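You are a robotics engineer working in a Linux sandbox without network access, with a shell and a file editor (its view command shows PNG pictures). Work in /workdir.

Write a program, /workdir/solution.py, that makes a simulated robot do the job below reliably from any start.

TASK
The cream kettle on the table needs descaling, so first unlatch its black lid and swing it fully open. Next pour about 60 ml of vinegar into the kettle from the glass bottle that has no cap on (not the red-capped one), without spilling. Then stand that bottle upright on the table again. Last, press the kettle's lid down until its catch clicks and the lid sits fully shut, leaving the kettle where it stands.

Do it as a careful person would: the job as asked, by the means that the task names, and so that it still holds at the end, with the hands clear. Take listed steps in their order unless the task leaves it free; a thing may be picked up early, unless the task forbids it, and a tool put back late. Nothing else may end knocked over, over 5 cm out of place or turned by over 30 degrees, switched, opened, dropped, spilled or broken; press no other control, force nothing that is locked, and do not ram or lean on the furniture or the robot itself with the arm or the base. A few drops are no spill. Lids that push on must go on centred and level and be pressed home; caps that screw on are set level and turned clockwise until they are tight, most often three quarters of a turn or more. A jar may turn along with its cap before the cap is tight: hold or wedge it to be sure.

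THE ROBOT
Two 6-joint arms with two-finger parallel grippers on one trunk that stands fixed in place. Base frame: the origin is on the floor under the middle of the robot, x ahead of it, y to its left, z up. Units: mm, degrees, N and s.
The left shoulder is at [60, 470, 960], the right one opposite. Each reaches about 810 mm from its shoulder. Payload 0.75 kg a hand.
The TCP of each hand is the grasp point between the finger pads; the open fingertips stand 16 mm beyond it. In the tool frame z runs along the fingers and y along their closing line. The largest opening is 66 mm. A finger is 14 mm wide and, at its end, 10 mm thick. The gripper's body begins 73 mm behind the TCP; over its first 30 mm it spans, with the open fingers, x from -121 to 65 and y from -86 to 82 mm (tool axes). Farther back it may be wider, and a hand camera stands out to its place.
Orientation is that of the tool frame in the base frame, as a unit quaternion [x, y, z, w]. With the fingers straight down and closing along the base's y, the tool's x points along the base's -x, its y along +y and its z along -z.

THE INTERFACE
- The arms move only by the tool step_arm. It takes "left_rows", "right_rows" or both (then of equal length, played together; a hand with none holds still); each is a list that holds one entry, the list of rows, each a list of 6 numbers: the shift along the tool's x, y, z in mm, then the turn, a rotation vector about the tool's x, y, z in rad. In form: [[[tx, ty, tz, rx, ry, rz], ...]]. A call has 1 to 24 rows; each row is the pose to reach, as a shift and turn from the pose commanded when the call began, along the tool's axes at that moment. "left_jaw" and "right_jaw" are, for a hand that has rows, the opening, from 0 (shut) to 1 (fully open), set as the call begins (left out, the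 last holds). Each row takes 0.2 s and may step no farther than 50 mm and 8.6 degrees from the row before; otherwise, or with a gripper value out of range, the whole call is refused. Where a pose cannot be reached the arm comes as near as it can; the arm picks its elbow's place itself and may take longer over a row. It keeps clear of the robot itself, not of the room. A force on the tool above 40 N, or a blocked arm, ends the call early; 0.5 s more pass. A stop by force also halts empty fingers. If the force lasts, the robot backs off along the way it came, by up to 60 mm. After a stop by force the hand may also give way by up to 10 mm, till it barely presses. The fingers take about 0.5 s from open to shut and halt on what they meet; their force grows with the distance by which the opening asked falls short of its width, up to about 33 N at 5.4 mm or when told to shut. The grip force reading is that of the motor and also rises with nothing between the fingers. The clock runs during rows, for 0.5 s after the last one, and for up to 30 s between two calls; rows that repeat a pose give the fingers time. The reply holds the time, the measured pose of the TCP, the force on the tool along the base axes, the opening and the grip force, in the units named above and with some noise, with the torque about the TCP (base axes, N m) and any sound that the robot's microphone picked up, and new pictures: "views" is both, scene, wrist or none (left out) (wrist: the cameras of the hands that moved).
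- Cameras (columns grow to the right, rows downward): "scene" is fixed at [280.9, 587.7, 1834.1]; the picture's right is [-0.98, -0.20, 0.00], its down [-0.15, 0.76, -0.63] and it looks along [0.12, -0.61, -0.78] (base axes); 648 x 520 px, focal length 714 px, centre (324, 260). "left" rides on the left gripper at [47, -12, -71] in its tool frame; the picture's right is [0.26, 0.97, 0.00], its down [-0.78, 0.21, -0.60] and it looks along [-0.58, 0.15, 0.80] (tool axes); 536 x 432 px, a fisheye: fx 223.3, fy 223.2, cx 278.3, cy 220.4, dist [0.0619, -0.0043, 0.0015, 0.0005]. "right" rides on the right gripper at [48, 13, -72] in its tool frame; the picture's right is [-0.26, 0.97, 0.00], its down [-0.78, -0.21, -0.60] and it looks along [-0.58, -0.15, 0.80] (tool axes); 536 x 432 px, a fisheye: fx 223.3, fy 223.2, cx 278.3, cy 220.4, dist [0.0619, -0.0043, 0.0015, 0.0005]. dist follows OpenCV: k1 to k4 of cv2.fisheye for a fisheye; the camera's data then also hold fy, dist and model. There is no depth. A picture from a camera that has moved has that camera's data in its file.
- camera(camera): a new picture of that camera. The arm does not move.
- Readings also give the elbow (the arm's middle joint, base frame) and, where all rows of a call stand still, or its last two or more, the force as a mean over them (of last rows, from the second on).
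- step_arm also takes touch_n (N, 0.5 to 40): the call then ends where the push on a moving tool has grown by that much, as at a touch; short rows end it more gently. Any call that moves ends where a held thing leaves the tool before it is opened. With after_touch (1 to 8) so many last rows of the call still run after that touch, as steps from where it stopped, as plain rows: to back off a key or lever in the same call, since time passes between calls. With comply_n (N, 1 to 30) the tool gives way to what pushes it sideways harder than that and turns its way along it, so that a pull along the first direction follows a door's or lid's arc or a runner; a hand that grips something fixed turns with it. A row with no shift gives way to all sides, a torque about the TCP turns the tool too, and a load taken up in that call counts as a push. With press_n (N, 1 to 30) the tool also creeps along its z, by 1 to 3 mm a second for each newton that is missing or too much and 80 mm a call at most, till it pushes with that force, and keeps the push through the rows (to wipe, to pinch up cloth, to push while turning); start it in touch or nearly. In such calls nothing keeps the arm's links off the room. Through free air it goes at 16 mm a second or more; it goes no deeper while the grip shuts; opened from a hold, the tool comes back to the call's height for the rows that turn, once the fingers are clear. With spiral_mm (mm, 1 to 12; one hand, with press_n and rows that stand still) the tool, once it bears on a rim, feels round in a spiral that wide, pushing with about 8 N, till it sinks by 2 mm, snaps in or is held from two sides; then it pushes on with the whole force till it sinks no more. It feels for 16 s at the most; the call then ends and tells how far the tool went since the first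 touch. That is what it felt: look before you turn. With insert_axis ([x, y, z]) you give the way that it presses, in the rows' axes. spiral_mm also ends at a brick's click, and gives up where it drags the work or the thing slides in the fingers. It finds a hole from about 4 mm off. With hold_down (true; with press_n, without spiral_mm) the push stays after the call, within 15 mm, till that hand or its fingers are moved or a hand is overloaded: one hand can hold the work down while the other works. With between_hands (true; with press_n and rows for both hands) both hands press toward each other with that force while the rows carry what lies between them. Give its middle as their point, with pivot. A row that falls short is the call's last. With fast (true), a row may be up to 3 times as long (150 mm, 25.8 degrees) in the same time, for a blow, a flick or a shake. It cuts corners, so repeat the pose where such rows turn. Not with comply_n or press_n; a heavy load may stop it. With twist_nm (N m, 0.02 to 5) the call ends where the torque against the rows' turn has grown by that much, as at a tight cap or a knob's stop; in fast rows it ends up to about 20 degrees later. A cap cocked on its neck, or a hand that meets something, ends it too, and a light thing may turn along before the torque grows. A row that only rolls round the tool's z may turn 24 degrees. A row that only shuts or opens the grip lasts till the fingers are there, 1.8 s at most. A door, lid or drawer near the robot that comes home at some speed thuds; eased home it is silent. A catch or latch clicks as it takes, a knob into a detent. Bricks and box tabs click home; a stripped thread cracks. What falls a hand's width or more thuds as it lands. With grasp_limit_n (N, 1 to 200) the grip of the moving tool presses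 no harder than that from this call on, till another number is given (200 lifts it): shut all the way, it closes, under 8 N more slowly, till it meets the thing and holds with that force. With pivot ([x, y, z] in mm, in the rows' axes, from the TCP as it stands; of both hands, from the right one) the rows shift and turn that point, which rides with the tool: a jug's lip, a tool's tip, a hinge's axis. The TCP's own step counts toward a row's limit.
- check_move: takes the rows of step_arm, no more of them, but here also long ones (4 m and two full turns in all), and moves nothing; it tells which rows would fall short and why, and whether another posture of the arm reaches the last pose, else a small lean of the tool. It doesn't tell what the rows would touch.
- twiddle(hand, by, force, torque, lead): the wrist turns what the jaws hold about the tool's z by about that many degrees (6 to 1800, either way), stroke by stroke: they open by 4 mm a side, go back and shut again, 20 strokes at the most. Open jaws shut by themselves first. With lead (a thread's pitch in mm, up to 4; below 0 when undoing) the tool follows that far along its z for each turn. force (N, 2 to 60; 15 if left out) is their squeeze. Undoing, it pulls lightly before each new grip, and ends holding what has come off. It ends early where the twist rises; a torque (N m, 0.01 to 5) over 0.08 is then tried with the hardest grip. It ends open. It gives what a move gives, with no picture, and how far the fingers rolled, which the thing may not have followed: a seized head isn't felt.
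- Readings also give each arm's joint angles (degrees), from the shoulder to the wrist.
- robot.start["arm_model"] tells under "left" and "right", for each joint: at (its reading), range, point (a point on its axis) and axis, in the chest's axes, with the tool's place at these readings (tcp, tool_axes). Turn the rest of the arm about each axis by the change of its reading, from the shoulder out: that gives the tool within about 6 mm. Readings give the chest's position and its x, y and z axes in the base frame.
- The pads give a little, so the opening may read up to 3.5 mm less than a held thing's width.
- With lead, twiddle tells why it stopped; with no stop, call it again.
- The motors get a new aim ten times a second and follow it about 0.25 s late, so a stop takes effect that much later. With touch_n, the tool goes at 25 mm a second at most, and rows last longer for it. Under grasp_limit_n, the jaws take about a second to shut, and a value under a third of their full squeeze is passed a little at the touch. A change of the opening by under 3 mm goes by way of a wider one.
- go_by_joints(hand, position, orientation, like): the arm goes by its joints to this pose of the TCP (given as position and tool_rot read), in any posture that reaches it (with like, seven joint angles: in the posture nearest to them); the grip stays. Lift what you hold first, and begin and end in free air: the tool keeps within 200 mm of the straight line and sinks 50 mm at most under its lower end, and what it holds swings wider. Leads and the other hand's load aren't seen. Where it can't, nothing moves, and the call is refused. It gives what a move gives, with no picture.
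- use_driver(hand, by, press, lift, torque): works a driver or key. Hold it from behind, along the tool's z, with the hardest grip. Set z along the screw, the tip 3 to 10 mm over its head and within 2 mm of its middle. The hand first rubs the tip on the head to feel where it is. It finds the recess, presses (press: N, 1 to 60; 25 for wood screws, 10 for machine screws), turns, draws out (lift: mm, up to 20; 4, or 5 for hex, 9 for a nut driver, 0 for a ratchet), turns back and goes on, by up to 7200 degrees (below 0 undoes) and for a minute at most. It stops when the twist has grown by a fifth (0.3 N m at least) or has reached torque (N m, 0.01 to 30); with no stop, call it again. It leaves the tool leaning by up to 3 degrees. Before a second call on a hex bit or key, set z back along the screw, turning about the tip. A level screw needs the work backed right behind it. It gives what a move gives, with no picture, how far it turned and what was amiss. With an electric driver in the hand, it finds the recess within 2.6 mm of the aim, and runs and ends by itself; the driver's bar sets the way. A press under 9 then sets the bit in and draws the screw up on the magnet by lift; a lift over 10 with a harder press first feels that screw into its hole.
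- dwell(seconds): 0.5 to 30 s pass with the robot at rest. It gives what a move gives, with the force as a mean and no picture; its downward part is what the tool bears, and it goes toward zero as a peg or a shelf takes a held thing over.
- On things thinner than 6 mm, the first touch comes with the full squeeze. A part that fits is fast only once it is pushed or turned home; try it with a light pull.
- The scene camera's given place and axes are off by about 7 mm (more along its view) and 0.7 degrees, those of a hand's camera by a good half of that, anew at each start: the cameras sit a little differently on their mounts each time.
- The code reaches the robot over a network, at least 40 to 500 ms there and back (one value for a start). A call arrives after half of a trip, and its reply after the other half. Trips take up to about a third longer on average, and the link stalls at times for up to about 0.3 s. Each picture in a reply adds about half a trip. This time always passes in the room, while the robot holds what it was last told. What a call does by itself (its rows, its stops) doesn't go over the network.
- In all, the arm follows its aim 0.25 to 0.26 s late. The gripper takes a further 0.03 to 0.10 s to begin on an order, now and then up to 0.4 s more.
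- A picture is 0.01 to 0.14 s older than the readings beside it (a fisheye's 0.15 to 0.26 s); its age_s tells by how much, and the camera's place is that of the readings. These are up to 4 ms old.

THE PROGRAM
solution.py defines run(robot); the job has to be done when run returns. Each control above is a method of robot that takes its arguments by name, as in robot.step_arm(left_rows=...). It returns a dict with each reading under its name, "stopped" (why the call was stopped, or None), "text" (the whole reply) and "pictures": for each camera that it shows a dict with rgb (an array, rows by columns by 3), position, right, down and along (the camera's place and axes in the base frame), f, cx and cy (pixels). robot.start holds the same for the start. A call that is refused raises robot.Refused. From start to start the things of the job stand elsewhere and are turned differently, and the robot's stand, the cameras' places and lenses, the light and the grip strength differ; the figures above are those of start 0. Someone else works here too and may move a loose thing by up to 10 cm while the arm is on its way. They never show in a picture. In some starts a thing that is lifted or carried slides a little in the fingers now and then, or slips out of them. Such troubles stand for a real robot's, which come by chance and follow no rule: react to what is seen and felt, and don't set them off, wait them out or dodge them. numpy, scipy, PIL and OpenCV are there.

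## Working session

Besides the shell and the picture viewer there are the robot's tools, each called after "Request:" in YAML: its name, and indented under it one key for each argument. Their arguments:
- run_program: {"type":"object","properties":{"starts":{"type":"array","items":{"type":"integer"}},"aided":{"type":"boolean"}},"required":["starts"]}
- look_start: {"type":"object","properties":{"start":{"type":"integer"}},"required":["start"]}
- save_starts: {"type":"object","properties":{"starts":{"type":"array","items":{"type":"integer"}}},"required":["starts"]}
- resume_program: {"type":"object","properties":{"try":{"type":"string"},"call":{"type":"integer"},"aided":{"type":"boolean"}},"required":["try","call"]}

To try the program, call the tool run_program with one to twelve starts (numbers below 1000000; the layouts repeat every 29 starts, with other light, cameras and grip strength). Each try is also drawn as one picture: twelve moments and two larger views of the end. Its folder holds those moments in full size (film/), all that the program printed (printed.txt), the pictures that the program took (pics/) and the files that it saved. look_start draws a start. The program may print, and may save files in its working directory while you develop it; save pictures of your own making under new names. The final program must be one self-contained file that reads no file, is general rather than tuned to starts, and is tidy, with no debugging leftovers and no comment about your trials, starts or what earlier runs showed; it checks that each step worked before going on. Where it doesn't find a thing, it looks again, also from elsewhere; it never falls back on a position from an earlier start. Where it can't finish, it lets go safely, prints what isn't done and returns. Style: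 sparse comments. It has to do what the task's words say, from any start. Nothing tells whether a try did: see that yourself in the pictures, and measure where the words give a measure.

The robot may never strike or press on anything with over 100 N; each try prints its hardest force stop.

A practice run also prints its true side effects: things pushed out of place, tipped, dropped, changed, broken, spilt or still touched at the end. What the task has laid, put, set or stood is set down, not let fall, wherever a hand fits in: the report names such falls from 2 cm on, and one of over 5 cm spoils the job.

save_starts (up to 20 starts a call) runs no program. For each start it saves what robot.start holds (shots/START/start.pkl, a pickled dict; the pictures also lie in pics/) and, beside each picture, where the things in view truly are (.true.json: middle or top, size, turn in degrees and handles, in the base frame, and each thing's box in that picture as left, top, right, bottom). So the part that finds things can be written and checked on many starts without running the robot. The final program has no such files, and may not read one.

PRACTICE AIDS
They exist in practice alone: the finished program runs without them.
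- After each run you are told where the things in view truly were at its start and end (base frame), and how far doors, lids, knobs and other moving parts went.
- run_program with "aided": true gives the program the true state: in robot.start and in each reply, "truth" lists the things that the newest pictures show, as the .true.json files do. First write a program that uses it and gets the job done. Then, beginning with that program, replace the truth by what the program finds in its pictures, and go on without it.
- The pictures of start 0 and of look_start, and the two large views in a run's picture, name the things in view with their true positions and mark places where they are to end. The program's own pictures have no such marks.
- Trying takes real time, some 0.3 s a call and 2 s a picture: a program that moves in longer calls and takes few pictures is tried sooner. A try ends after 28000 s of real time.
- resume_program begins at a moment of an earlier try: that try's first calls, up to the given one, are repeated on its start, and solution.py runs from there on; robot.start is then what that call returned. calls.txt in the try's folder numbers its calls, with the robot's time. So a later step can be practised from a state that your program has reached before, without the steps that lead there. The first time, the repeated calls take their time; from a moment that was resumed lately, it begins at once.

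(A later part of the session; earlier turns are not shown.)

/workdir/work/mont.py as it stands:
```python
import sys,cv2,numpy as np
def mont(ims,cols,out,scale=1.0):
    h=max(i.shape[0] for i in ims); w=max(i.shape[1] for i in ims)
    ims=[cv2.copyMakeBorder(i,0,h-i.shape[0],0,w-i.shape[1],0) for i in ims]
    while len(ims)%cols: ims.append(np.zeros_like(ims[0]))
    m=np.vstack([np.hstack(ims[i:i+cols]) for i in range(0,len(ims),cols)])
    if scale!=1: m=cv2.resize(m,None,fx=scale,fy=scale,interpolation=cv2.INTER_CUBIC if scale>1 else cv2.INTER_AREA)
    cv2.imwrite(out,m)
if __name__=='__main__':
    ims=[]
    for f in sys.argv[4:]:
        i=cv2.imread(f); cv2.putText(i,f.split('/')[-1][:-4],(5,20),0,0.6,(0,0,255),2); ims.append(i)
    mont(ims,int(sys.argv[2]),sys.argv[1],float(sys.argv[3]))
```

```bash
cd /workdir; ls runs | tail -12; ls runs/029_start34; grep -nE "STEP|FIT|slid|Trouble|set down|FAKE" runs/029_start34/trace.txt | cut -c1-260 | sed -n 30,110p
```

```text
025_start26
025_start27
026_start23
027_start23
028_start39
028_start44
028_start52
028_start56
029_start30
029_start31
029_start33
029_start34
calls.txt
film
film.png
fits0.jpg
fits1.jpg
fits2.jpg
fits3.jpg
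fits4.jpg
log.pkl
pics
printed.txt
solution.py
trace.txt
83:#67 248s STEP take_bottle
85:#69 252s FIT sight Bottle merit 0.41 share 0.51 support 44 x [  8.2 -15.1  -2.4   5.5   2.1   0.8 -15.3  49.4   0.   -0. ] setting 80.5 lid 81.9 [367.0, 101.0, 918.0] -123.0 0 [352.0, -111.0, 911.0] 0
86:#69 252s FIT wide Bottle merit 0.41 share 0.51 support 44 x [  8.2 -15.1  -2.4   5.5   2.1   0.8 -15.3  49.4   0.   -0. ] setting 80.5 lid 81.9 [367.0, 101.0, 918.0] -123.0 0 [352.0, -111.0, 911.0] 0
88:#71 256s FIT sight Bottle merit 0.57 share 0.58 support 65 x [  4.2  -5.9   3.2   3.7   2.   -0.8 -10.4  14.1   0.   -0. ] setting 80.5 lid 81.9 [367.0, 101.0, 918.0] -123.0 0 [352.0, -111.0, 911.0] 0
90:#74 265s FIT track Bottle merit 0.62 share 0.62 support 53 x [ 0.5  0.1  0.3 -0.  -0.3  0.1 -0.  -0.  -0.   0. ] setting 80.5 lid 81.9 [367.0, 101.0, 918.0] -123.0 0 [352.0, -111.0, 911.0] 0
92:#76 268s FIT track Bottle merit 0.55 share 0.55 support 48 x [ 1.3 -2.4 -1.4  0.4  0.  -0.1 -0.   0.  -0.   0. ] setting 80.5 lid 81.9 [367.0, 101.0, 918.0] -123.0 0 [352.0, -111.0, 911.0] 0
94:#78 270s FIT track Bottle merit 0.51 share 0.52 support 42 x [-0.7 -0.4 -0.4  0.1  0.5 -0.4 -0.   0.  -0.   0. ] setting 80.5 lid 81.9 [367.0, 101.0, 918.0] -123.0 0 [352.0, -111.0, 911.0] 0
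98:#82 275s FIT track Bottle merit 0.45 share 0.46 support 36 x [-0.3  0.1  0.1 -0.   0.   0.1  0.  -0.  -0.   0. ] setting 80.5 lid 81.9 [367.0, 101.0, 918.0] -123.0 0 [352.0, -111.0, 911.0] 0
102:#86 280s FIT track Bottle merit 0.40 share 0.41 support 35 x [ 0.1  0.3  0.1  0.1  0.  -0.5  0.  -0.   0.   0. ] setting 80.5 lid 81.9 [367.0, 101.0, 918.0] -123.0 0 [352.0, -111.0, 911.0] 0
106:#90 285s FIT track Bottle merit 0.38 share 0.41 support 29 x [ 1.8  0.3 -0.5  0.   0.3 -0.3  0.   0.  -0.   0. ] setting 80.5 lid 81.9 [367.0, 101.0, 918.0] -123.0 0 [356.0, -112.0, 912.0] 3
110:#95 293s FIT load Bottle merit 0.37 share 0.39 support 30 x [ 3.4  0.7  0.4  0.1  0.1  0.1  0.  -0.   0.   0. ] setting -1.0 lid 81.9 [367.0, 101.0, 918.0] -123.0 0 [356.0, -113.0, 912.0] 3
112:#97 296s FIT load Bottle merit 0.50 share 0.55 support 37 x [-0.8  0.2 -0.3 -0.   0.4  0.2  0.  -0.   0.   0. ] setting -1.0 lid 81.9 [367.0, 101.0, 918.0] -123.0 0 [357.0, -116.0, 972.0] 2
113:#97 296s slid [27.6 -0.   1.8 -0.  -6.  -0. ] in all [-0.  0. -0.  0.  0.  0.] 57.3
114:#97 296s STEP gauge
116:#100 315s FIT load Bottle merit 0.51 share 0.56 support 37 x [-0.3 -0.2  0.2 -0.  -0.2 -0.2 -0.   0.   0.   0. ] setting -1.0 lid 81.9 [367.0, 101.0, 918.0] -123.0 0 [386.0, -142.0, 1066.0] 6
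117:#100 315s slid [ 3.1  0.  -0.5  0.   1.6 -0. ] in all [27.6  0.   1.8  0.  -6.   0. ] 56.9
120:#103 325s FIT gauge Bottle merit 0.58 share 0.59 support 47 x [12.  -1.7 10.3  4.1 -2.1  0.  -0.  -0.  -0.   0. ] setting 79.6 lid 81.9 [367.0, 101.0, 918.0] -123.0 0 [387.0, -143.0, 1063.0] 6
123:#103 325s FAKE MOVE kettle
124:#103 325s STEP stand_bottle
126:#106 335s FIT load Bottle merit 0.50 share 0.55 support 36 x [-0.1  0.  -0.1 -0.   0.1  0.1  0.  -0.   0.   0. ] setting -1.0 lid 81.9 [367.0, 101.0, 918.0] -123.0 0 [387.0, -143.0, 1062.0] 6
127:#106 335s slid [ 2.2  0.   0.7  0.   0.3 -0. ] in all [27.6  0.   1.8  0.  -6.   0. ] 56.9
129:#109 343s FIT load Bottle merit 0.52 share 0.58 support 38 x [ 0.1  0.2 -0.2 -0.   0.3  0.2  0.  -0.   0.   0. ] setting -1.0 lid 81.9 [367.0, 101.0, 918.0] -123.0 0 [366.0, -112.0, 999.0] 6
130:#109 343s slid [ 1.7 -0.   0.7  0.   0.5 -0. ] in all [27.6  0.   1.8  0.  -6.   0. ] 56.9
151:#129 365s set down -34 [  1.2  -0.2 -26.4] [-1.6 -1.2  9.7] {'name': 'vinegar bottle', 'centre': [365.0, -110.0, 913.0], 'size': [58.0, 58.0, 183.0], 'yaw': -15.0, 'tilt': 6, 'foot_top_z': [818.0, 1008.0]}
155:#134 370s FIT track Bottle merit 0.50 share 0.50 support 43 x [ 0.5  0.2 -0.  -0.1 -0.2  0.2  0.   0.  -0.   0. ] setting 79.6 lid 81.9 [367.0, 101.0, 918.0] -123.0 0 [359.0, -116.0, 911.0] 0
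157:#136 380s STEP locate
158:#137 380s FIT locate Kettle merit 0.21 share 0.21 support 33 x [ 0.4 -0.6 -2.5  0.2  0.   0.   0.3  0.  -0.1  0. ] setting 0.0 lid 81.9 [367.0, 101.0, 918.0] -123.0 0 [359.0, -116.0, 911.0] 0
159:#137 380s FIT locate Bottle merit 0.73 share 0.73 support 83 x [ 0.3 -0.1 -0.  -0.  -0.   0.2  0.5  0.7 -0.   1.1] setting 80.7 lid 81.9 [367.0, 101.0, 918.0] -123.0 0 [359.0, -116.0, 911.0] 0
161:#139 406s FIT locate Kettle merit 0.61 share 0.65 support 103 x [ 2.   0.   6.6  0.4  1.  -0.6 -0.2  0.1 -0.1  0. ] setting 82.0 lid 81.9 [367.0, 101.0, 918.0] -123.0 0 [359.0, -116.0, 911.0] 0
164:#140 428s FAKE MOVE 3 [-15.  58.   0.]
165:#140 428s STEP take_bottle
167:#142 433s FIT sight Bottle merit 0.56 share 0.57 support 64 x [ 3.9 -2.7  1.4  3.4  2.1 -1.4 -1.4 10.2 -0.   0. ] setting 79.6 lid 81.9 [367.0, 101.0, 918.0] -123.0 0 [359.0, -116.0, 911.0] 0
169:#145 441s FIT track Bottle merit 0.60 share 0.60 support 51 x [ 0.4  0.1  0.3 -0.  -0.3  0.1 -0.  -0.  -0.   0. ] setting 79.6 lid 81.9 [367.0, 101.0, 918.0] -123.0 0 [359.0, -116.0, 911.0] 0
171:#147 444s FIT track Bottle merit 0.58 share 0.58 support 49 x [-0.1 -0.  -0.2  0.   0.2 -0.   0.   0.  -0.   0. ] setting 79.6 lid 81.9 [367.0, 101.0, 918.0] -123.0 0 [359.0, -116.0, 911.0] 0
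173:#149 447s FIT track Bottle merit 0.53 share 0.54 support 44 x [-0.1 -0.   0.   0.   0.  -0.1 -0.  -0.  -0.   0. ] setting 79.6 lid 81.9 [367.0, 101.0, 918.0] -123.0 0 [359.0, -116.0, 911.0] 0
175:#151 450s FIT track Bottle merit 0.46 share 0.48 support 38 x [-0.4  0.   0.2  0.  -0.  -0.  -0.  -0.  -0.   0. ] setting 79.6 lid 81.9 [367.0, 101.0, 918.0] -123.0 0 [359.0, -116.0, 911.0] 0
177:#153 452s FIT track Bottle merit 0.43 share 0.43 support 37 x [ 3.5  0.1  0.  -0.  -0.4 -0.   0.   0.  -0.   0. ] setting 79.6 lid 81.9 [367.0, 101.0, 918.0] -123.0 0 [359.0, -116.0, 911.0] 0
181:#157 458s FIT track Bottle merit 0.41 share 0.45 support 31 x [-0.3 -0.  -0.   0.   0.1 -0.  -0.  -0.  -0.   0. ] setting 79.6 lid 81.9 [367.0, 101.0, 918.0] -123.0 0 [361.0, -117.0, 912.0] 1
185:#162 465s FIT load Bottle merit 0.39 share 0.41 support 31 x [ 2.8 -0.1 -1.1  0.1  0.8 -0.2 -0.   0.  -0.   0. ] setting -1.0 lid 81.9 [367.0, 101.0, 918.0] -123.0 0 [359.0, -116.0, 911.0] 0
187:#164 468s FIT load Bottle merit 0.41 share 0.48 support 29 x [-0.9 -0.   0.7  0.  -0.5 -0.1 -0.  -0.  -0.   0. ] setting -1.0 lid 81.9 [367.0, 101.0, 918.0] -123.0 0 [357.0, -119.0, 934.0] 1
188:#164 468s slid [57.  -0.   0.5 -0.  11.1  0. ] in all [-0.  0. -0.  0.  0.  0.] 34.5
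189:#164 468s STEP stand_bottle
190:#165 468s FIT load Bottle merit 0.45 share 0.52 support 31 x [-0.4  0.   0.   0.   0.4  0.1  0.  -0.   0.   0. ] setting -1.0 lid 81.9 [367.0, 101.0, 918.0] -123.0 0 [357.0, -119.0, 937.0] 1
191:#165 468s slid [ 5.6 -0.  -5.6 -0.   6.   0. ] in all [57.   0.   0.5 -0.  11.1  0. ] 34.5
193:#167 482s FIT load Bottle merit 0.47 share 0.56 support 29 x [-0.1 -0.   0.  -0.  -0.   0.  -0.   0.   0.   0. ] setting -1.0 lid 81.9 [367.0, 101.0, 918.0] -123.0 0 [369.0, -104.0, 1000.0] 12
194:#167 482s slid [ 12.1   0.   -4.2   0.  -10.9   0. ] in all [ 62.3   0.  -11.1   0.   17.1   0. ] 34.1
220:#192 513s Trouble: the bottle does not come to stand
221:#192 513s STEP recover
222:#193 515s STEP locate
223:#194 515s FIT locate Kettle merit 0.23 share 0.23 support 35 x [ 0.2  0.2  0.5 -0.  -0.   0.1  0.1  0.1  0.1 -0. ] setting -0.0 lid 81.9 [367.0, 101.0, 918.0] -123.0 0 [370.0, -110.0, 912.0] 2
225:#196 538s FIT locate Kettle merit 0.60 share 0.64 support 102 x [ 0.6 -0.5  5.  -0.2  0.7 -0.2 -0.2  0.3 -0.2  0. ] setting 82.0 lid 81.9 [367.0, 101.0, 918.0] -123.0 0 [370.0, -110.0, 912.0] 2
228:#197 559s FAKE MOVE 4 [80.  3.  0.]
229:#197 559s STEP stand_bottle
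230:#198 559s FIT load Bottle merit 0.51 share 0.61 support 31 x [ 0.4 -0.3 -0.2  0.1  0.4 -0.8 -0.   0.   0.   0. ] setting -1.0 lid 81.9 [367.0, 101.0, 918.0] -123.0 0 [370.0, -110.0, 912.0] 2
231:#198 559s slid [ 0.1  0.  -0.1 -0.   0.8  0. ] in all [75.4  0.  -3.3 -0.   6.1  0. ] 33.9
234:#200 566s Trouble: the bottle does not come to stand
235:#200 566s STEP recover
236:#201 568s STEP locate
237:#202 568s FIT locate Kettle merit 0.23 share 0.23 support 36 x [ 0.3  0.1 -0.2 -0.  -0.   0.1  0.2  0.   0.1 -0. ] setting -0.0 lid 81.9 [367.0, 101.0, 918.0] -123.0 0 [371.0, -110.0, 912.0] 1
239:#204 585s FIT locate Kettle merit 0.60 share 0.64 support 103 x [ 0.5 -0.8  5.5 -0.   0.7 -0.3 -0.3  0.4 -0.2  0. ] setting 82.0 lid 81.9 [367.0, 101.0, 918.0] -123.0 0 [371.0, -110.0, 912.0] 1
242:#205 606s FAKE MOVE 5 [80.  3.  0.]
243:#205 606s STEP stand_bottle
244:#206 606s FIT load Bottle merit 0.49 share 0.59 support 30 x [ 0.1  0.  -0.   0.  -0.1 -0.   0.  -0.   0.   0. ] setting -1.0 lid 81.9 [367.0, 101.0, 918.0] -123.0 0 [371.0, -110.0, 912.0] 1
245:#206 606s slid [ 0.9 -0.  -0.3 -0.   1.7  0. ] in all [75.4  0.  -3.3 -0.   6.1  0. ] 33.9
248:#208 615s Trouble: the bottle does not come to stand
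249:#208 615s STEP recover
250:#209 616s STEP locate
251:#210 616s FIT locate Kettle merit 0.23 share 0.23 support 36 x [ 0.3 -0.8 -3.8  0.2  0.   0.   0.3 -0.1  0.4  0. ] setting 0.0 lid 81.9 [367.0, 101.0, 918.0] -123.0 0 [371.0, -109.0, 912.0] 1
253:#212 639s FIT locate Kettle merit 0.60 share 0.64 support 102 x [ 0.8 -0.4  4.9 -0.2  0.7 -0.2 -0.2  0.3 -0.2  0. ] setting 82.0 lid 81.9 [367.0, 101.0, 918.0] -123.0 0 [372.0, -109.0, 912.0] 1
256:#213 657s FAKE MOVE 6 [ 15. -72.   0.]
257:#213 657s STEP stand_bottle
258:#214 657s FIT load Bottle merit 0.49 share 0.60 support 30 x [-0.5  0.1  0.4 -0.  -1.2  0.3  0.  -0.   0.   0. ] setting -1.0 lid 81.9 [367.0, 101.0, 918.0] -123.0 0 [372.0, -109.0, 912.0] 1
259:#214 657s slid [ 1.   0.  -0.2 -0.   3.   0. ] in all [75.4  0.  -3.3 -0.   6.1  0. ] 33.9
262:#216 664s Trouble: the bottle does not come to stand
263:#216 664s STEP recover
264:#217 666s STEP locate
265:#218 666s FIT locate Kettle merit 0.22 share 0.22 support 34 x [ 0.3 -0.5 -2.4  0.2  0.1 -0.   0.3 -0.   0.   0. ] setting 0.0 lid 81.9 [367.0, 101.0, 918.0] -123.0 0 [368.0, -113.0, 913.0] 3
267:#220 686s FIT locate Kettle merit 0.61 share 0.65 support 104 x [ 1.6 -0.6  4.8 -0.1  0.6  0.1 -0.   0.2 -0.2  0. ] setting 82.0 lid 81.9 [367.0, 101.0, 918.0] -123.0 0 [368.0, -113.0, 913.0] 3
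270:#221 708s FAKE MOVE 7 [ 31. -56.   0.]
271:#221 708s STEP stand_bottle
272:#222 708s FIT load Bottle merit 0.47 share 0.58 support 29 x [ 0.4 -0.1 -0.3  0.   0.5 -0.3 -0.   0.   0.   0. ] setting -1.0 lid 81.9 [367.0, 101.0, 918.0] -123.0 0 [368.0, -113.0, 912.0] 3
```

```bash
cd /workdir; cat work/u2.py work/v7.py work/p.sh
```

```text
import json,pickle,sys,glob,time,os
sys.path.insert(0,'/workdir/work')
from mont import mont
for _f in sorted(glob.glob('/workdir/src/[a-y]_*.py')): exec(compile(open(_f).read(),_f,'exec'))
np.set_printoptions(suppress=True, linewidth=200)
def start(i):
    s=pickle.load(open(f'/workdir/shots/{i}/start.pkl','rb')); t={}
    for c in ['left','right','scene']:
        for th in json.load(open(f'/workdir/shots/{i}/pics/000_{c}.true.json'))['things']: t[th['name']]=th
    return s,t
def tool(r,c): return pose(Rotation.from_quat(r[c+'_tool_rot']).as_matrix(),r[c+'_position'])
def gam(im,g=0.55): return (255*(np.clip(im,0,255)/255.)**g).astype(np.uint8)
def kpose(t):
    pv=np.array(t['kettle lid']['pivot'],float); k=np.array(t['kettle']['centre'],float)
    h=heading(t['kettle']['yaw']); p=((pv-58*h)+(k-28*h))/2
    return pose(turn(UP,t['kettle']['yaw']),[p[0],p[1],820])
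def bpose(t): c=t['vinegar bottle']['centre']; return shift(c[0],c[1],820)
COL=[(0,0,255),(0,200,0),(255,0,255),(255,128,0)]
def overlay(fit,size=480,g=0.75,text='',crop=True,pad=12):
    v=fit.view; E=moved(fit.in_camera(fit.x),fit.outline()); uv,n=v.project(E); ok=v.shows(uv)
    im=gam(v.rgb[:,:,::-1],g); lo=np.array([0,0]); uv,n,E=uv[ok],n[ok],E[ok]
    if crop and len(uv):
        lo=np.maximum(uv.min(0)-pad,0).astype(int); hi=np.minimum(uv.max(0)+pad,im.shape[1::-1]).astype(int); im=im[lo[1]:hi[1],lo[0]:hi[0]]
    sc=size/max(im.shape[:2]); im=cv2.resize(im,None,fx=sc,fy=sc,interpolation=cv2.INTER_CUBIC)
    for p,m,k in zip((uv-lo+.5)*sc-.5,n,E[:,KIND]):
        t=np.array([-m[1],m[0]])*2.2
        cv2.line(im,tuple(((p-t)*16).astype(int)),tuple(((p+t)*16).astype(int)),COL[int(k)],1,cv2.LINE_AA,4)
    cv2.putText(im,text,(4,16),0,0.5,(0,0,255),1,cv2.LINE_AA)
    return im
def trace(*a,quiet=False): quiet or print('   ',*a)
def show(*a): pass
from PIL import Image
def load_run(d):
    d='/workdir/runs/'+d if not d.startswith('/') else d
    LOG,FITS=pickle.load(open(d+'/log.pkl','rb'))
    files={}
    for c in ('left','right','scene'):
        fs=sorted(glob.glob(d.replace('/runs/','/data/')+'/*_%s.png'%c)); idx=[i for i,(m,kw,r) in enumerate(LOG) if c in (r.get('pictures') or {})]
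        for i,f in zip(idx,fs): LOG[i][2]['pictures'][c]['file']=f
    return LOG,FITS
def pic_of(LOG,i,c=None):
    ps=LOG[i][2]['pictures']; p=ps[c] if c else list(ps.values())[0]
    return dict(p,rgb=np.array(Image.open(p['file']).convert('RGB')))
def fit_of(LOG,F):
    i=F['call']
    while not LOG[i][2].get('pictures'): i-=1
    v=View(pic_of(LOG,i),F['body'],F['mount']); v.usable=np.unpackbits(F['usable'])[:v.usable.size].reshape(v.usable.shape)
    f=Fit(v,globals()[F['shape']],F['start'],F['setting0'],F['spread'],F['x']); f.merit=F['merit']; return f
def truth_at(LOG,i,name):
    for _,_,r in LOG[i::-1]:
        for t in r.get('truth') or []:
            if t['name']==name: return t
from u2 import *
ims=[]
for spec in sys.argv[1:]:
    run,c,*k=spec.split(':'); LOG,FITS=load_run(run); Fs=[F for F in FITS if F['call']+1==int(c)]; F=Fs[int(k[0]) if k else -1]
    f=fit_of(LOG,F); ims.append(overlay(f,536,crop=False,text='%s %s %s %.2f'%(run,c,F['tag'],F['merit']))[:432])
ims=[cv2.copyMakeBorder(i,0,432-i.shape[0],0,536-i.shape[1],0) for i in ims]
ims+=[ims[0]*0]*(-len(ims)%3)
cv2.imwrite('v4.jpg',np.vstack([np.hstack(ims[i:i+3]) for i in range(0,len(ims),3)]),[1,92])
#!/bin/bash
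# compact view of a run's trace: p.sh RUN width from to [all]
d=/workdir/runs/$1; f=$(ls $d/trace.txt 2>/dev/null || ls $d/printed.txt)
awk -v a=${3:-0} -v b=${4:-9999} '/^#/{n=substr($1,2)+0} n>=a && n<=b' $f | { [ -n "$5" ] && cat || grep -v " run \(left\|right\) "; } | sed -e 's/share [0-9.]* //; s/  */ /g; s/\.0,/,/g; s/\.0\]/]/g; s/-0\. /0 /g; s/ 0\. / 0 /g; s/ 0\. / 0 /g' | cut -c1-${2:-200}
```

```bash
cd /workdir/work; ./p.sh 029_start34 230 67 100 all; ./p.sh 029_start34 230 140 168 all; python3 v7.py 029_start34:78 029_start34:82 029_start34:86 029_start34:90 029_start34:95 029_start34:97 029_start34:151 029_start34:153 029_start34:157
```

```text
#67 248s run left 11 at [ 298.5 468.5 1159.9] err [-1.8 -1.3 1.5] q [ 0 -20. 91. 0 109. 0.] trim [ 0.2 0.2 -0.2 -0.2 0 0.1] F [ 0.2 -0.3 3.2] open 55.8
#67 248s FAKE MOVE 2 [ 31. -56. 0.]
#67 248s STEP take_bottle
#68 252s run right 12 at [ 316.5 -249.7 1043.6] err [ 0.2 -1.6 -4.3] q [ 35. -24. 124. 14. 48. -16.] trim [-0.1 -0.2 0.1 0.6 0 -0.4] F [10.1 5.7 5.1] open 65.6
#69 252s FIT sight Bottle merit 0.41 support 44 x [ 8.2 -15.1 -2.4 5.5 2.1 0.8 -15.3 49.4 0 0 ] setting 80.5 lid 81.9 [367, 101, 918] -123.0 0 [352, -111, 911] 0
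#69 252s FIT wide Bottle merit 0.41 support 44 x [ 8.2 -15.1 -2.4 5.5 2.1 0.8 -15.3 49.4 0 0 ] setting 80.5 lid 81.9 [367, 101, 918] -123.0 0 [352, -111, 911] 0
#70 256s run right 4 at [ 307.5 -206.8 1049.3] err [-0.6 -1.3 1.4] q [ 41. -20. 120. 14. 47. -16.] trim [-0.2 0 0 0.7 0.1 -0.4] F [-8. -7.2 -5.7] open 65.6
#71 256s FIT sight Bottle merit 0.57 support 65 x [ 4.2 -5.9 3.2 3.7 2. -0.8 -10.4 14.1 0 0 ] setting 80.5 lid 81.9 [367, 101, 918] -123.0 0 [352, -111, 911] 0
#73 265s run right 25 at [ 304.6 -191.3 917.5] err [ 3.3 -2.9 0 ] q [ 49. 8. 158. 0 -63. -1.] trim [ 0.3 0.1 0 0.9 0 -0.1] F [ 1.4 3.9 10.3] open 65.6
#74 265s FIT track Bottle merit 0.62 support 53 x [ 0.5 0.1 0.3 0 -0.3 0.1 0 0 0 0 ] setting 80.5 lid 81.9 [367, 101, 918] -123.0 0 [352, -111, 911] 0
#75 268s run right 2 at [ 333.2 -173.9 918.2] err [ 1.7 -2.1 0 ] q [ 45. 10. 151. -5. -60. 3.] trim [ 0.4 0.1 -0.1 0.7 0.1 0.2] F [-7.9 -5.9 5.7] open 65.6
#76 268s FIT track Bottle merit 0.55 support 48 x [ 1.3 -2.4 -1.4 0.4 0 -0.1 0 0 0 0 ] setting 80.5 lid 81.9 [367, 101, 918] -123.0 0 [352, -111, 911] 0
#77 270s run right 2 at [ 347.7 -151.5 912.7] err [ 1.4 -1.3 -1.4] q [ 47. 14. 146. -3. -57. 4.] trim [ 0.4 0.2 0 0.4 -0.4 0.4] F [-6.2 -7.6 1.9] open 65.6
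#78 270s FIT track Bottle merit 0.51 support 42 x [-0.7 -0.4 -0.4 0.1 0.5 -0.4 0 0 0 0 ] setting 80.5 lid 81.9 [367, 101, 918] -123.0 0 [352, -111, 911] 0
#79 273s run right 2 at [ 355.8 -138.7 908.2] err [ 1.8 -1.2 1.8] q [ 47. 18. 143. -3. -60. 4.] trim [ 0.5 0.4 0 0.4 -0.6 0.4] F [-5.4 -6.5 8.8] open 65.6
#80 274s run right 1 at [ 354.5 -136.9 908.4] err [0.5 0.6 2. ] q [ 47. 18. 143. -3. -60. 4.] trim [ 0.5 0.4 0 0.4 -0.6 0.3] F [-2. -4.9 9.4] open 65.6
#81 275s run right 1 at [ 354.6 -136.7 907.2] err [0.6 0.8 0.8] q [ 48. 18. 143. -3. -61. 4.] trim [ 0.4 0.4 0.1 0.1 -0.4 0.3] F [-0.2 -3.3 4.5] open 65.6
#82 275s FIT track Bottle merit 0.45 support 36 x [-0.3 0.1 0.1 0 0 0.1 0 0 0 0 ] setting 80.5 lid 81.9 [367, 101, 918] -123.0 0 [352, -111, 911] 0
#83 278s run right 2 at [ 359.1 -129.7 901.5] err [-1.3 0.1 -1.2] q [ 48. 20. 141. -3. -60. 3.] trim [ 0.4 0.3 0 0.3 -0.3 0.3] F [-6.9 -8. 5.7] open 65.6
#84 279s run right 1 at [ 359.3 -129.5 899.5] err [-1.1 0.3 -3.2] q [ 47. 20. 141. -3. -59. 3.] trim [ 0.4 0.2 0.1 0.6 -0.6 0.3] F [-6.5 -5.6 0.8] open 65.6
#85 280s run right 1 at [ 361.2 -129.9 902.4] err [ 0.8 -0.1 -0.3] q [ 48. 20. 141. -2. -60. 3.] trim [ 0.4 0.1 0.1 0.4 -0.5 0.3] F [-2.6 -4.5 1.9] open 65.6
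#86 280s FIT track Bottle merit 0.40 support 35 x [ 0.1 0.3 0.1 0.1 0 -0.5 0 0 0 0 ] setting 80.5 lid 81.9 [367, 101, 918] -123.0 0 [352, -111, 911] 0
#87 283s run right 5 at [ 376.3 -115.4 930.5] err [-2.5 0.3 -6.4] q [ 47. 14. 136. -3. -47. 2.] trim [ 0.2 -0.2 0 0.2 -0.5 0.5] F [ -2.3 0.1 -13.5] open 65.6
#88 284s run right 1 at [ 378.2 -115.2 933.7] err [-0.6 0.5 -3.2] q [ 47. 14. 136. -4. -47. 2.] trim [ 0.3 -0.3 0 0.6 -0.8 0.4] F [ -2.6 -0.9 -13.5] open 65.6
#89 285s run right 1 at [ 379.3 -115.1 936.5] err [ 0.5 0.6 -0.4] q [ 47. 14. 136. -4. -47. 2.] trim [ 0.3 -0.4 0.1 0.7 -0.6 0.4] F [ 1. 2.8 -9.5] open 65.6
#90 285s FIT track Bottle merit 0.38 support 29 x [ 1.8 0.3 -0.5 0 0.3 -0.3 0 0 0 0 ] setting 80.5 lid 81.9 [367, 101, 918] -123.0 0 [356, -112, 912] 3
#91 288s run right 2 at [ 379.2 -111.4 934.8] err [ 0 -0.1 8.2] q [ 47. 15. 135. -4. -49. 6.] trim [ 0.3 0 0 0.6 -0.4 0.3] F [-8.7 -7.6 8.7] open 65.6
#92 289s run right 1 at [ 378.9 -109.9 930.5] err [-0.3 1.4 3.9] q [ 47. 16. 135. -4. -49. 6.] trim [ 0.3 0.2 0.1 0.7 -0.2 0.1] F [-7.9 -6. 5.8] open 65.6
#93 290s run right 1 at [ 379.4 -110.5 927.6] err [0.2 0.8 1. ] q [ 47. 16. 135. -4. -49. 5.] trim [ 0.2 0.1 0.1 0.5 -0.1 0.3] F [-4.2 -3.8 6.6] open 65.6
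#95 293s FIT load Bottle merit 0.37 support 30 x [ 3.4 0.7 0.4 0.1 0.1 0.1 0 0 0 0 ] setting -1.0 lid 81.9 [367, 101, 918] -123.0 0 [356, -113, 912] 3
#96 296s run right 9 at [ 378.1 -112.6 986.2] err [ -0.9 -2.4 -10.1] q [ 47. 4. 133. -5. -34. 7.] trim [ 0.2 -0.8 -0.2 0.5 -0.4 0.4] F [ 1.1 0.2 -16.8] open 57.3
#97 296s FIT load Bottle merit 0.50 support 37 x [-0.8 0.2 -0.3 0 0.4 0.2 0 0 0 0 ] setting -1.0 lid 81.9 [367, 101, 918] -123.0 0 [357, -116, 972] 2
#97 296s slid [27.6 0 1.8 0 -6. 0 ] in all [0 0 0 0 0 0.] 57.3
#97 296s STEP gauge
#99 315s run right 25 at [ 398.8 -133.4 1083. ] err [-2.3 1.1 6.2] q [ 28. -2. 115. 89. 44. -106.] trim [ 0 -0.4 -0.1 0.9 0 0 ] F [-1.7 2.2 3.2] open 56.9
#100 315s FIT load Bottle merit 0.51 support 37 x [-0.3 -0.2 0.2 0 -0.2 -0.2 0 0 0 0 ] setting -1.0 lid 81.9 [367, 101, 918] -123.0 0 [386, -142, 1066] 6
#100 315s slid [ 3.1 0 -0.5 0 1.6 0 ] in all [27.6 0 1.8 0 -6. 0 ] 56.9
#140 428s run left 11 at [ 298.1 469.1 1160. ] err [-2.2 -0.7 1.6] q [ 0 -20. 91. 0 109. 0.] trim [ 0.1 0.2 -0.1 -0.1 0.1 -0.1] F [ 0.9 -0.8 3.1] open 55.8
#140 428s FAKE MOVE 3 [-15. 58. 0.]
#140 428s STEP take_bottle
#141 433s run right 15 at [ 300. -206.3 1050. ] err [-2. -0.4 2.1] q [ 42. -21. 120. 14. 47. -15.] trim [-0.1 0 -0.1 0.5 -0.2 0 ] F [8.6 5.3 5.3] open 66.1
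#142 433s FIT sight Bottle merit 0.56 support 64 x [ 3.9 -2.7 1.4 3.4 2.1 -1.4 -1.4 10.2 0 0 ] setting 79.6 lid 81.9 [367, 101, 918] -123.0 0 [359, -116, 911] 0
#144 441s run right 25 at [ 304.7 -192.3 918.2] err [ 2. -0.8 0.7] q [ 49. 7. 158. 0 -63. -0.] trim [ 0 0 0 0.4 -0.2 0.1] F [ 2.1 4.4 10.5] open 66.1
#145 441s FIT track Bottle merit 0.60 support 51 x [ 0.4 0.1 0.3 0 -0.3 0.1 0 0 0 0 ] setting 79.6 lid 81.9 [367, 101, 918] -123.0 0 [359, -116, 911] 0
#146 444s run right 2 at [ 338.4 -180.3 917.8] err [ 1.2 -2.6 0.3] q [ 43. 11. 151. -7. -60. 4.] trim [ 0.3 0.1 -0.2 0.5 0 0.4] F [-7.5 -5.1 5.3] open 66.1
#147 444s FIT track Bottle merit 0.58 support 49 x [-0.1 0 -0.2 0 0.2 0 0 0 0 0 ] setting 79.6 lid 81.9 [367, 101, 918] -123.0 0 [359, -116, 911] 0
#148 447s run right 2 at [ 354.4 -155.4 913.5] err [ 0.8 -0.7 -0.1] q [ 45. 15. 146. -5. -59. 4.] trim [ 0.4 0.1 -0.1 0.6 -0.1 0.4] F [-5.7 -9.3 5.4] open 66.1
#149 447s FIT track Bottle merit 0.53 support 44 x [-0.1 0 0 0 0 -0.1 0 0 0 0 ] setting 79.6 lid 81.9 [367, 101, 918] -123.0 0 [359, -116, 911] 0
#150 450s run right 2 at [ 361. -142.4 909. ] err [0.4 0.2 0.9] q [ 46. 18. 143. -4. -60. 4.] trim [ 0.3 0.2 -0.1 0.3 -0.2 0.5] F [-5.3 -6.9 8.4] open 66.1
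#151 450s FIT track Bottle merit 0.46 support 38 x [-0.4 0 0.2 0 0 0 0 0 0 0 ] setting 79.6 lid 81.9 [367, 101, 918] -123.0 0 [359, -116, 911] 0
#152 452s run right 2 at [ 367.2 -135.2 903.2] err [ 0.7 -0.4 0 ] q [ 46. 19. 141. -4. -59. 4.] trim [ 0.3 0.2 -0.1 0.3 -0.3 0.6] F [-5.9 -9.4 5.9] open 66.1
#153 452s FIT track Bottle merit 0.43 support 37 x [ 3.5 0.1 0 0 -0.4 0 0 0 0 0 ] setting 79.6 lid 81.9 [367, 101, 918] -123.0 0 [359, -116, 911] 0
#154 456s run right 5 at [ 384.2 -118.9 932.6] err [-1.7 0.8 -6.9] q [ 46. 14. 135. -5. -45. 3.] trim [ 0.3 -0.1 -0.1 0.4 -0.5 0.4] F [ -2.5 -0.7 -13.1] open 66.1
#155 457s run right 1 at [ 385.3 -119.3 936.5] err [-0.6 0.4 -3. ] q [ 46. 13. 135. -4. -45. 2.] trim [ 0.2 -0.3 -0.1 0.3 -0.7 0.5] F [ -2.1 -0.9 -12.6] open 66.1
#156 458s run right 1 at [ 385.4 -118.7 939. ] err [-0.5 1. -0.5] q [ 46. 13. 135. -5. -46. 2.] trim [ 0.2 -0.3 0 0.5 -0.7 0.5] F [ 1.7 3.4 -10.3] open 66.1
#157 458s FIT track Bottle merit 0.41 support 31 x [-0.3 0 0 0 0.1 0 0 0 0 0 ] setting 79.6 lid 81.9 [367, 101, 918] -123.0 0 [361, -117, 912] 1
#158 461s run right 2 at [ 381.9 -116.2 932.4] err [ 1.4 -0.4 6. ] q [ 46. 15. 136. -4. -49. 6.] trim [ 0.2 -0.1 0 0.4 -0.4 0.6] F [2.2 0.9 8.4] open 66.1
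#159 462s run right 1 at [ 381.7 -116.3 930.1] err [ 1.2 -0.5 3.7] q [ 47. 15. 136. -4. -49. 6.] trim [ 0.3 0.1 0 0.3 -0.2 0.5] F [ 1.8 -0.4 5.5] open 66.1
#160 463s run right 1 at [ 380.3 -116.2 927.1] err [-0.2 -0.4 0.7] q [ 47. 15. 136. -4. -48. 6.] trim [ 0.3 0.1 -0.1 0.2 -0.1 0.4] F [-0.2 -0.1 3.9] open 66.1
#162 465s FIT load Bottle merit 0.39 support 31 x [ 2.8 -0.1 -1.1 0.1 0.8 -0.2 0 0 0 0 ] setting -1.0 lid 81.9 [367, 101, 918] -123.0 0 [359, -116, 911] 0
#163 468s run right 9 at [ 378.2 -115.6 990. ] err [-1.5 0.1 -7.2] q [ 47. 3. 134. -6. -33. 8.] trim [ 0.2 -0.7 -0.2 0.1 -0.6 0.6] F [ 1.2 1.2 -17.4] open 34.5
#164 468s FIT load Bottle merit 0.41 support 29 x [-0.9 0 0.7 0 -0.5 -0.1 0 0 0 0 ] setting -1.0 lid 81.9 [367, 101, 918] -123.0 0 [357, -119, 934] 1
#164 468s slid [57. 0 0.5 0 11.1 0 ] in all [0 0 0 0 0 0.] 34.5
#164 468s STEP stand_bottle
#165 468s FIT load Bottle merit 0.45 support 31 x [-0.4 0 0 0 0.4 0.1 0 0 0 0 ] setting -1.0 lid 81.9 [367, 101, 918] -123.0 0 [357, -119, 937] 1
#165 468s slid [ 5.6 0 -5.6 0 6. 0 ] in all [57. 0 0.5 0 11.1 0 ] 34.5
#166 482s run right 5 at [ 384.7 -112.5 1060.7] err [-2.3 1. -4.3] q [ 47. 2. 133. -3. -48. 6.] trim [ 0.1 -0.8 -0.4 0.2 -0.7 0.5] F [ 1.6 1.8 -13.5] open 34.1
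#167 482s FIT load Bottle merit 0.47 support 29 x [-0.1 0 0 0 0 0 0 0 0 0 ] setting -1.0 lid 81.9 [367, 101, 918] -123.0 0 [369, -104, 1000] 12
#167 482s slid [ 12.1 0 -4.2 0 -10.9 0 ] in all [ 62.3 0 -11.1 0 17.1 0 ] 34.1
#168 489s run right 3 at [ 390. -109.4 1047.1] err [-1.2 0.4 -1.4] q [ 46. 0 130. -6. -33. 8.] trim [0 -0.8 -0.5 0 -0.6 0.7] F [ 0.4 1.5 -16.2] open 34.0
```

View /workdir/work/v4.jpg

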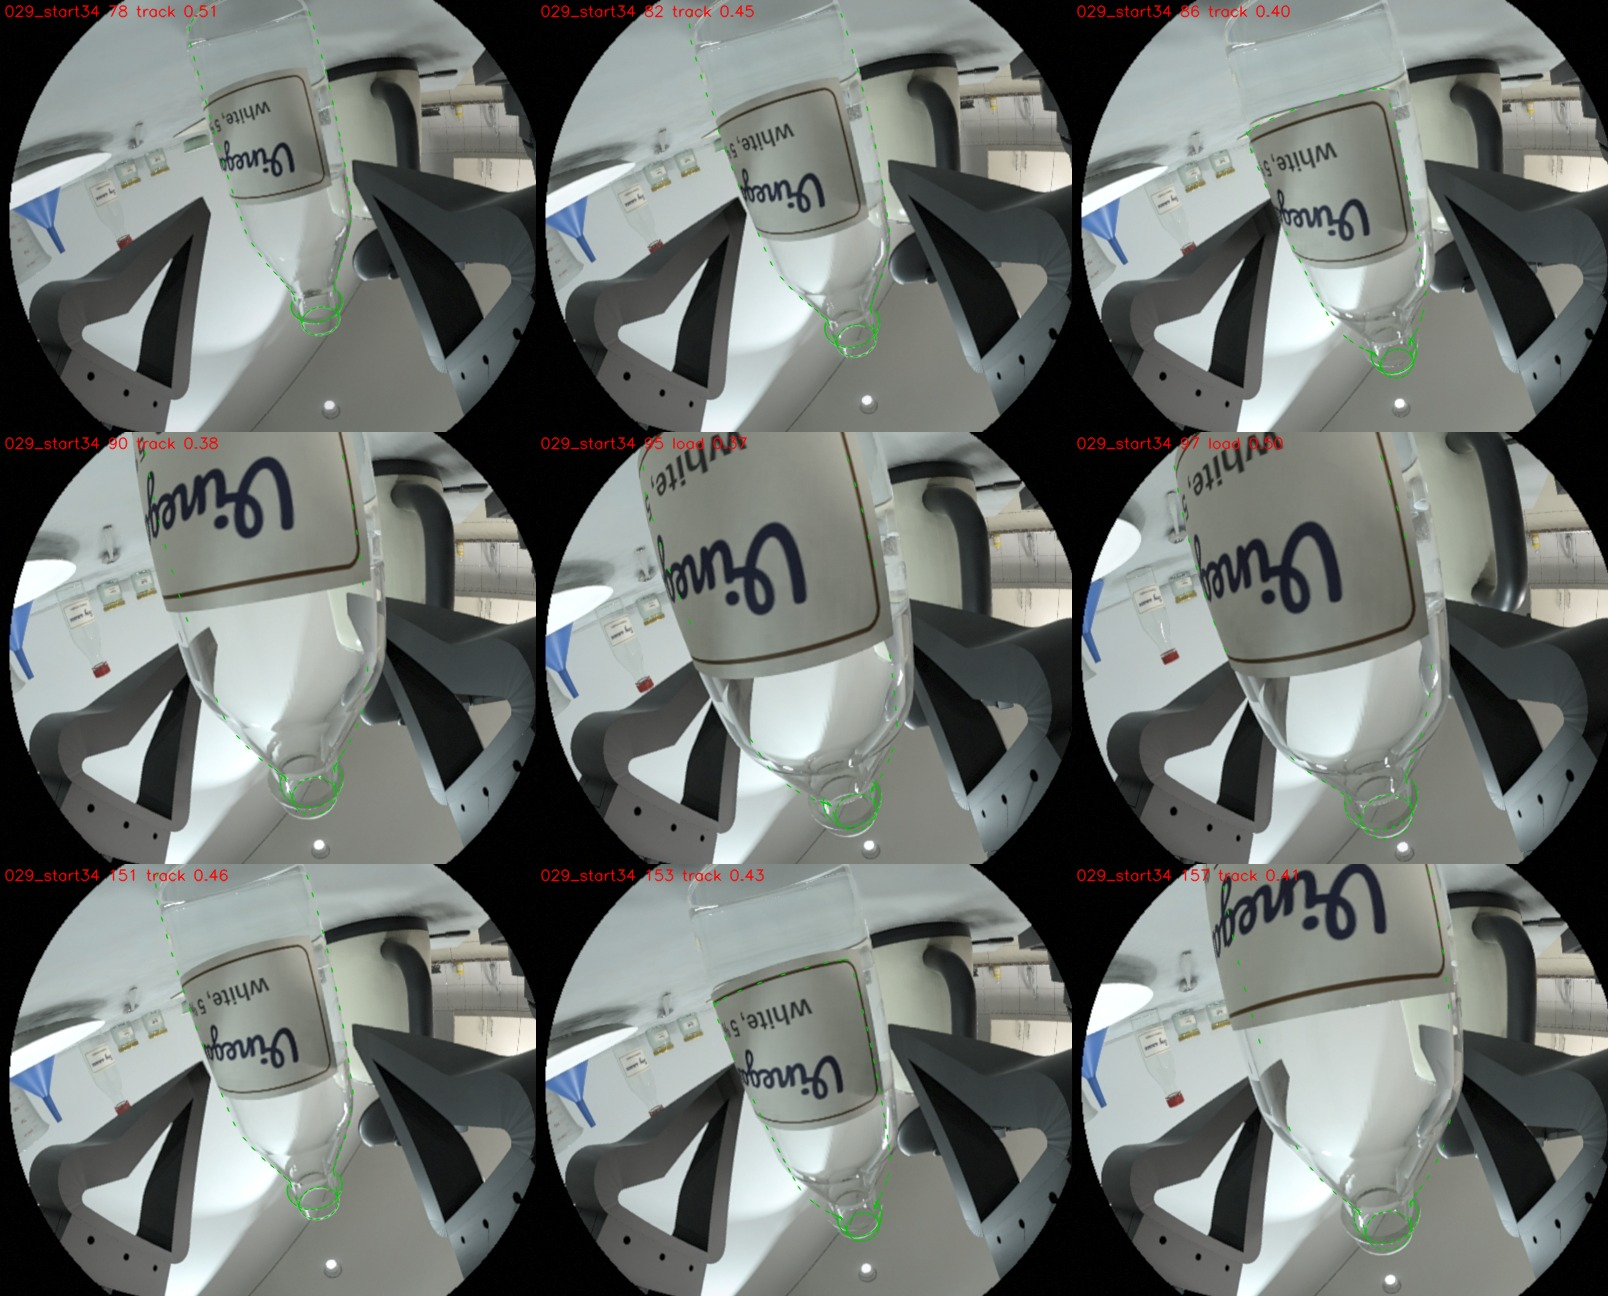

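```bash
cd /workdir/work; grep -n -A16 "def track" src_022/h_job.py; cat t_false.py; ls /workdir/runs | tr '\n' ' '; nproc
```

```text
121:    def track(self, arm, thing, slack=1.0):
122-        """Look again at a thing that this hand has just seen."""
123-        view = arm.look()
124-        fit = Fit(view, thing.shape, thing.seen, thing.setting, [*NEAR * slack, 0]).search()
125-        show(fit, 'track')
126-        if fit.merit < LEAST:
127-            raise Trouble('lost sight of the ' + thing.shape.name)
128-        thing.seen = view.body @ fit.held
129-
130-    def close_in(self, arm, thing, target, stops):
131-        """Approach along the fingers, looking at each stop; target gives the pose so far short of the thing."""
132-        self.busy = arm
133-        for back in stops:
134-            arm.move(target(back), 10 if back < 30 else 20, within=1.5 if back < 30 else 3)
135-            self.track(arm, thing)
136-        if gap(arm.at, target(0))[0] > 2:
137-            arm.move(target(0), 8, within=2)
from u2 import *
res=[]; rng=np.random.default_rng(0)
for run in sys.argv[2:]:
    LOG,FITS=load_run(run)
    for i,F in enumerate(FITS):
        if F['tag']=='track':
            f=fit_of(LOG,F); W=f.view.body@f.held; row=[F['shape']=='Kettle',F['setting0'],np.linalg.norm((inv(f.view.body)@W@shift(0,0,75 if F['shape']=='Bottle' else 220))[:3,3]),f.merit]
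            for d in (30,60):
                g=Fit(f.view,f.shape,shift(*heading(rng.uniform(0,360))*d)@W,F['setting0'],[*NEAR,0]).search(tries=3000); row.append(g.merit)
            res.append(row)
np.save(sys.argv[1],np.array(res,float))
003_start0 004_start0 005_start9 006_start0 006_start9 007_start9 008_start9 009_start9 010_start9 011_start0 011_start9 012_start1 012_start10 012_start2 012_start3 013_start1 013_start3 014_start10 015_start1 015_start10 015_start4 015_start5 016_start5 017_start1 017_start10 017_start11 017_start4 017_start5 017_start6 017_start7 017_start8 018_start1 018_start10 018_start4 018_start8 019_start8 020_start8 021_start12 021_start13 021_start14 021_start8 022_start13 023_start14 023_start15 023_start16 023_start17 023_start18 023_start19 024_start16 024_start20 024_start21 024_start22 024_start23 024_start24 024_start25 024_start26 024_start27 024_start28 025_start10 025_start15 025_start23 025_start24 025_start25 025_start26 025_start27 026_start23 027_start23 028_start39 028_start44 028_start52 028_start56 029_start30 029_start31 029_start33 029_start34 2
```

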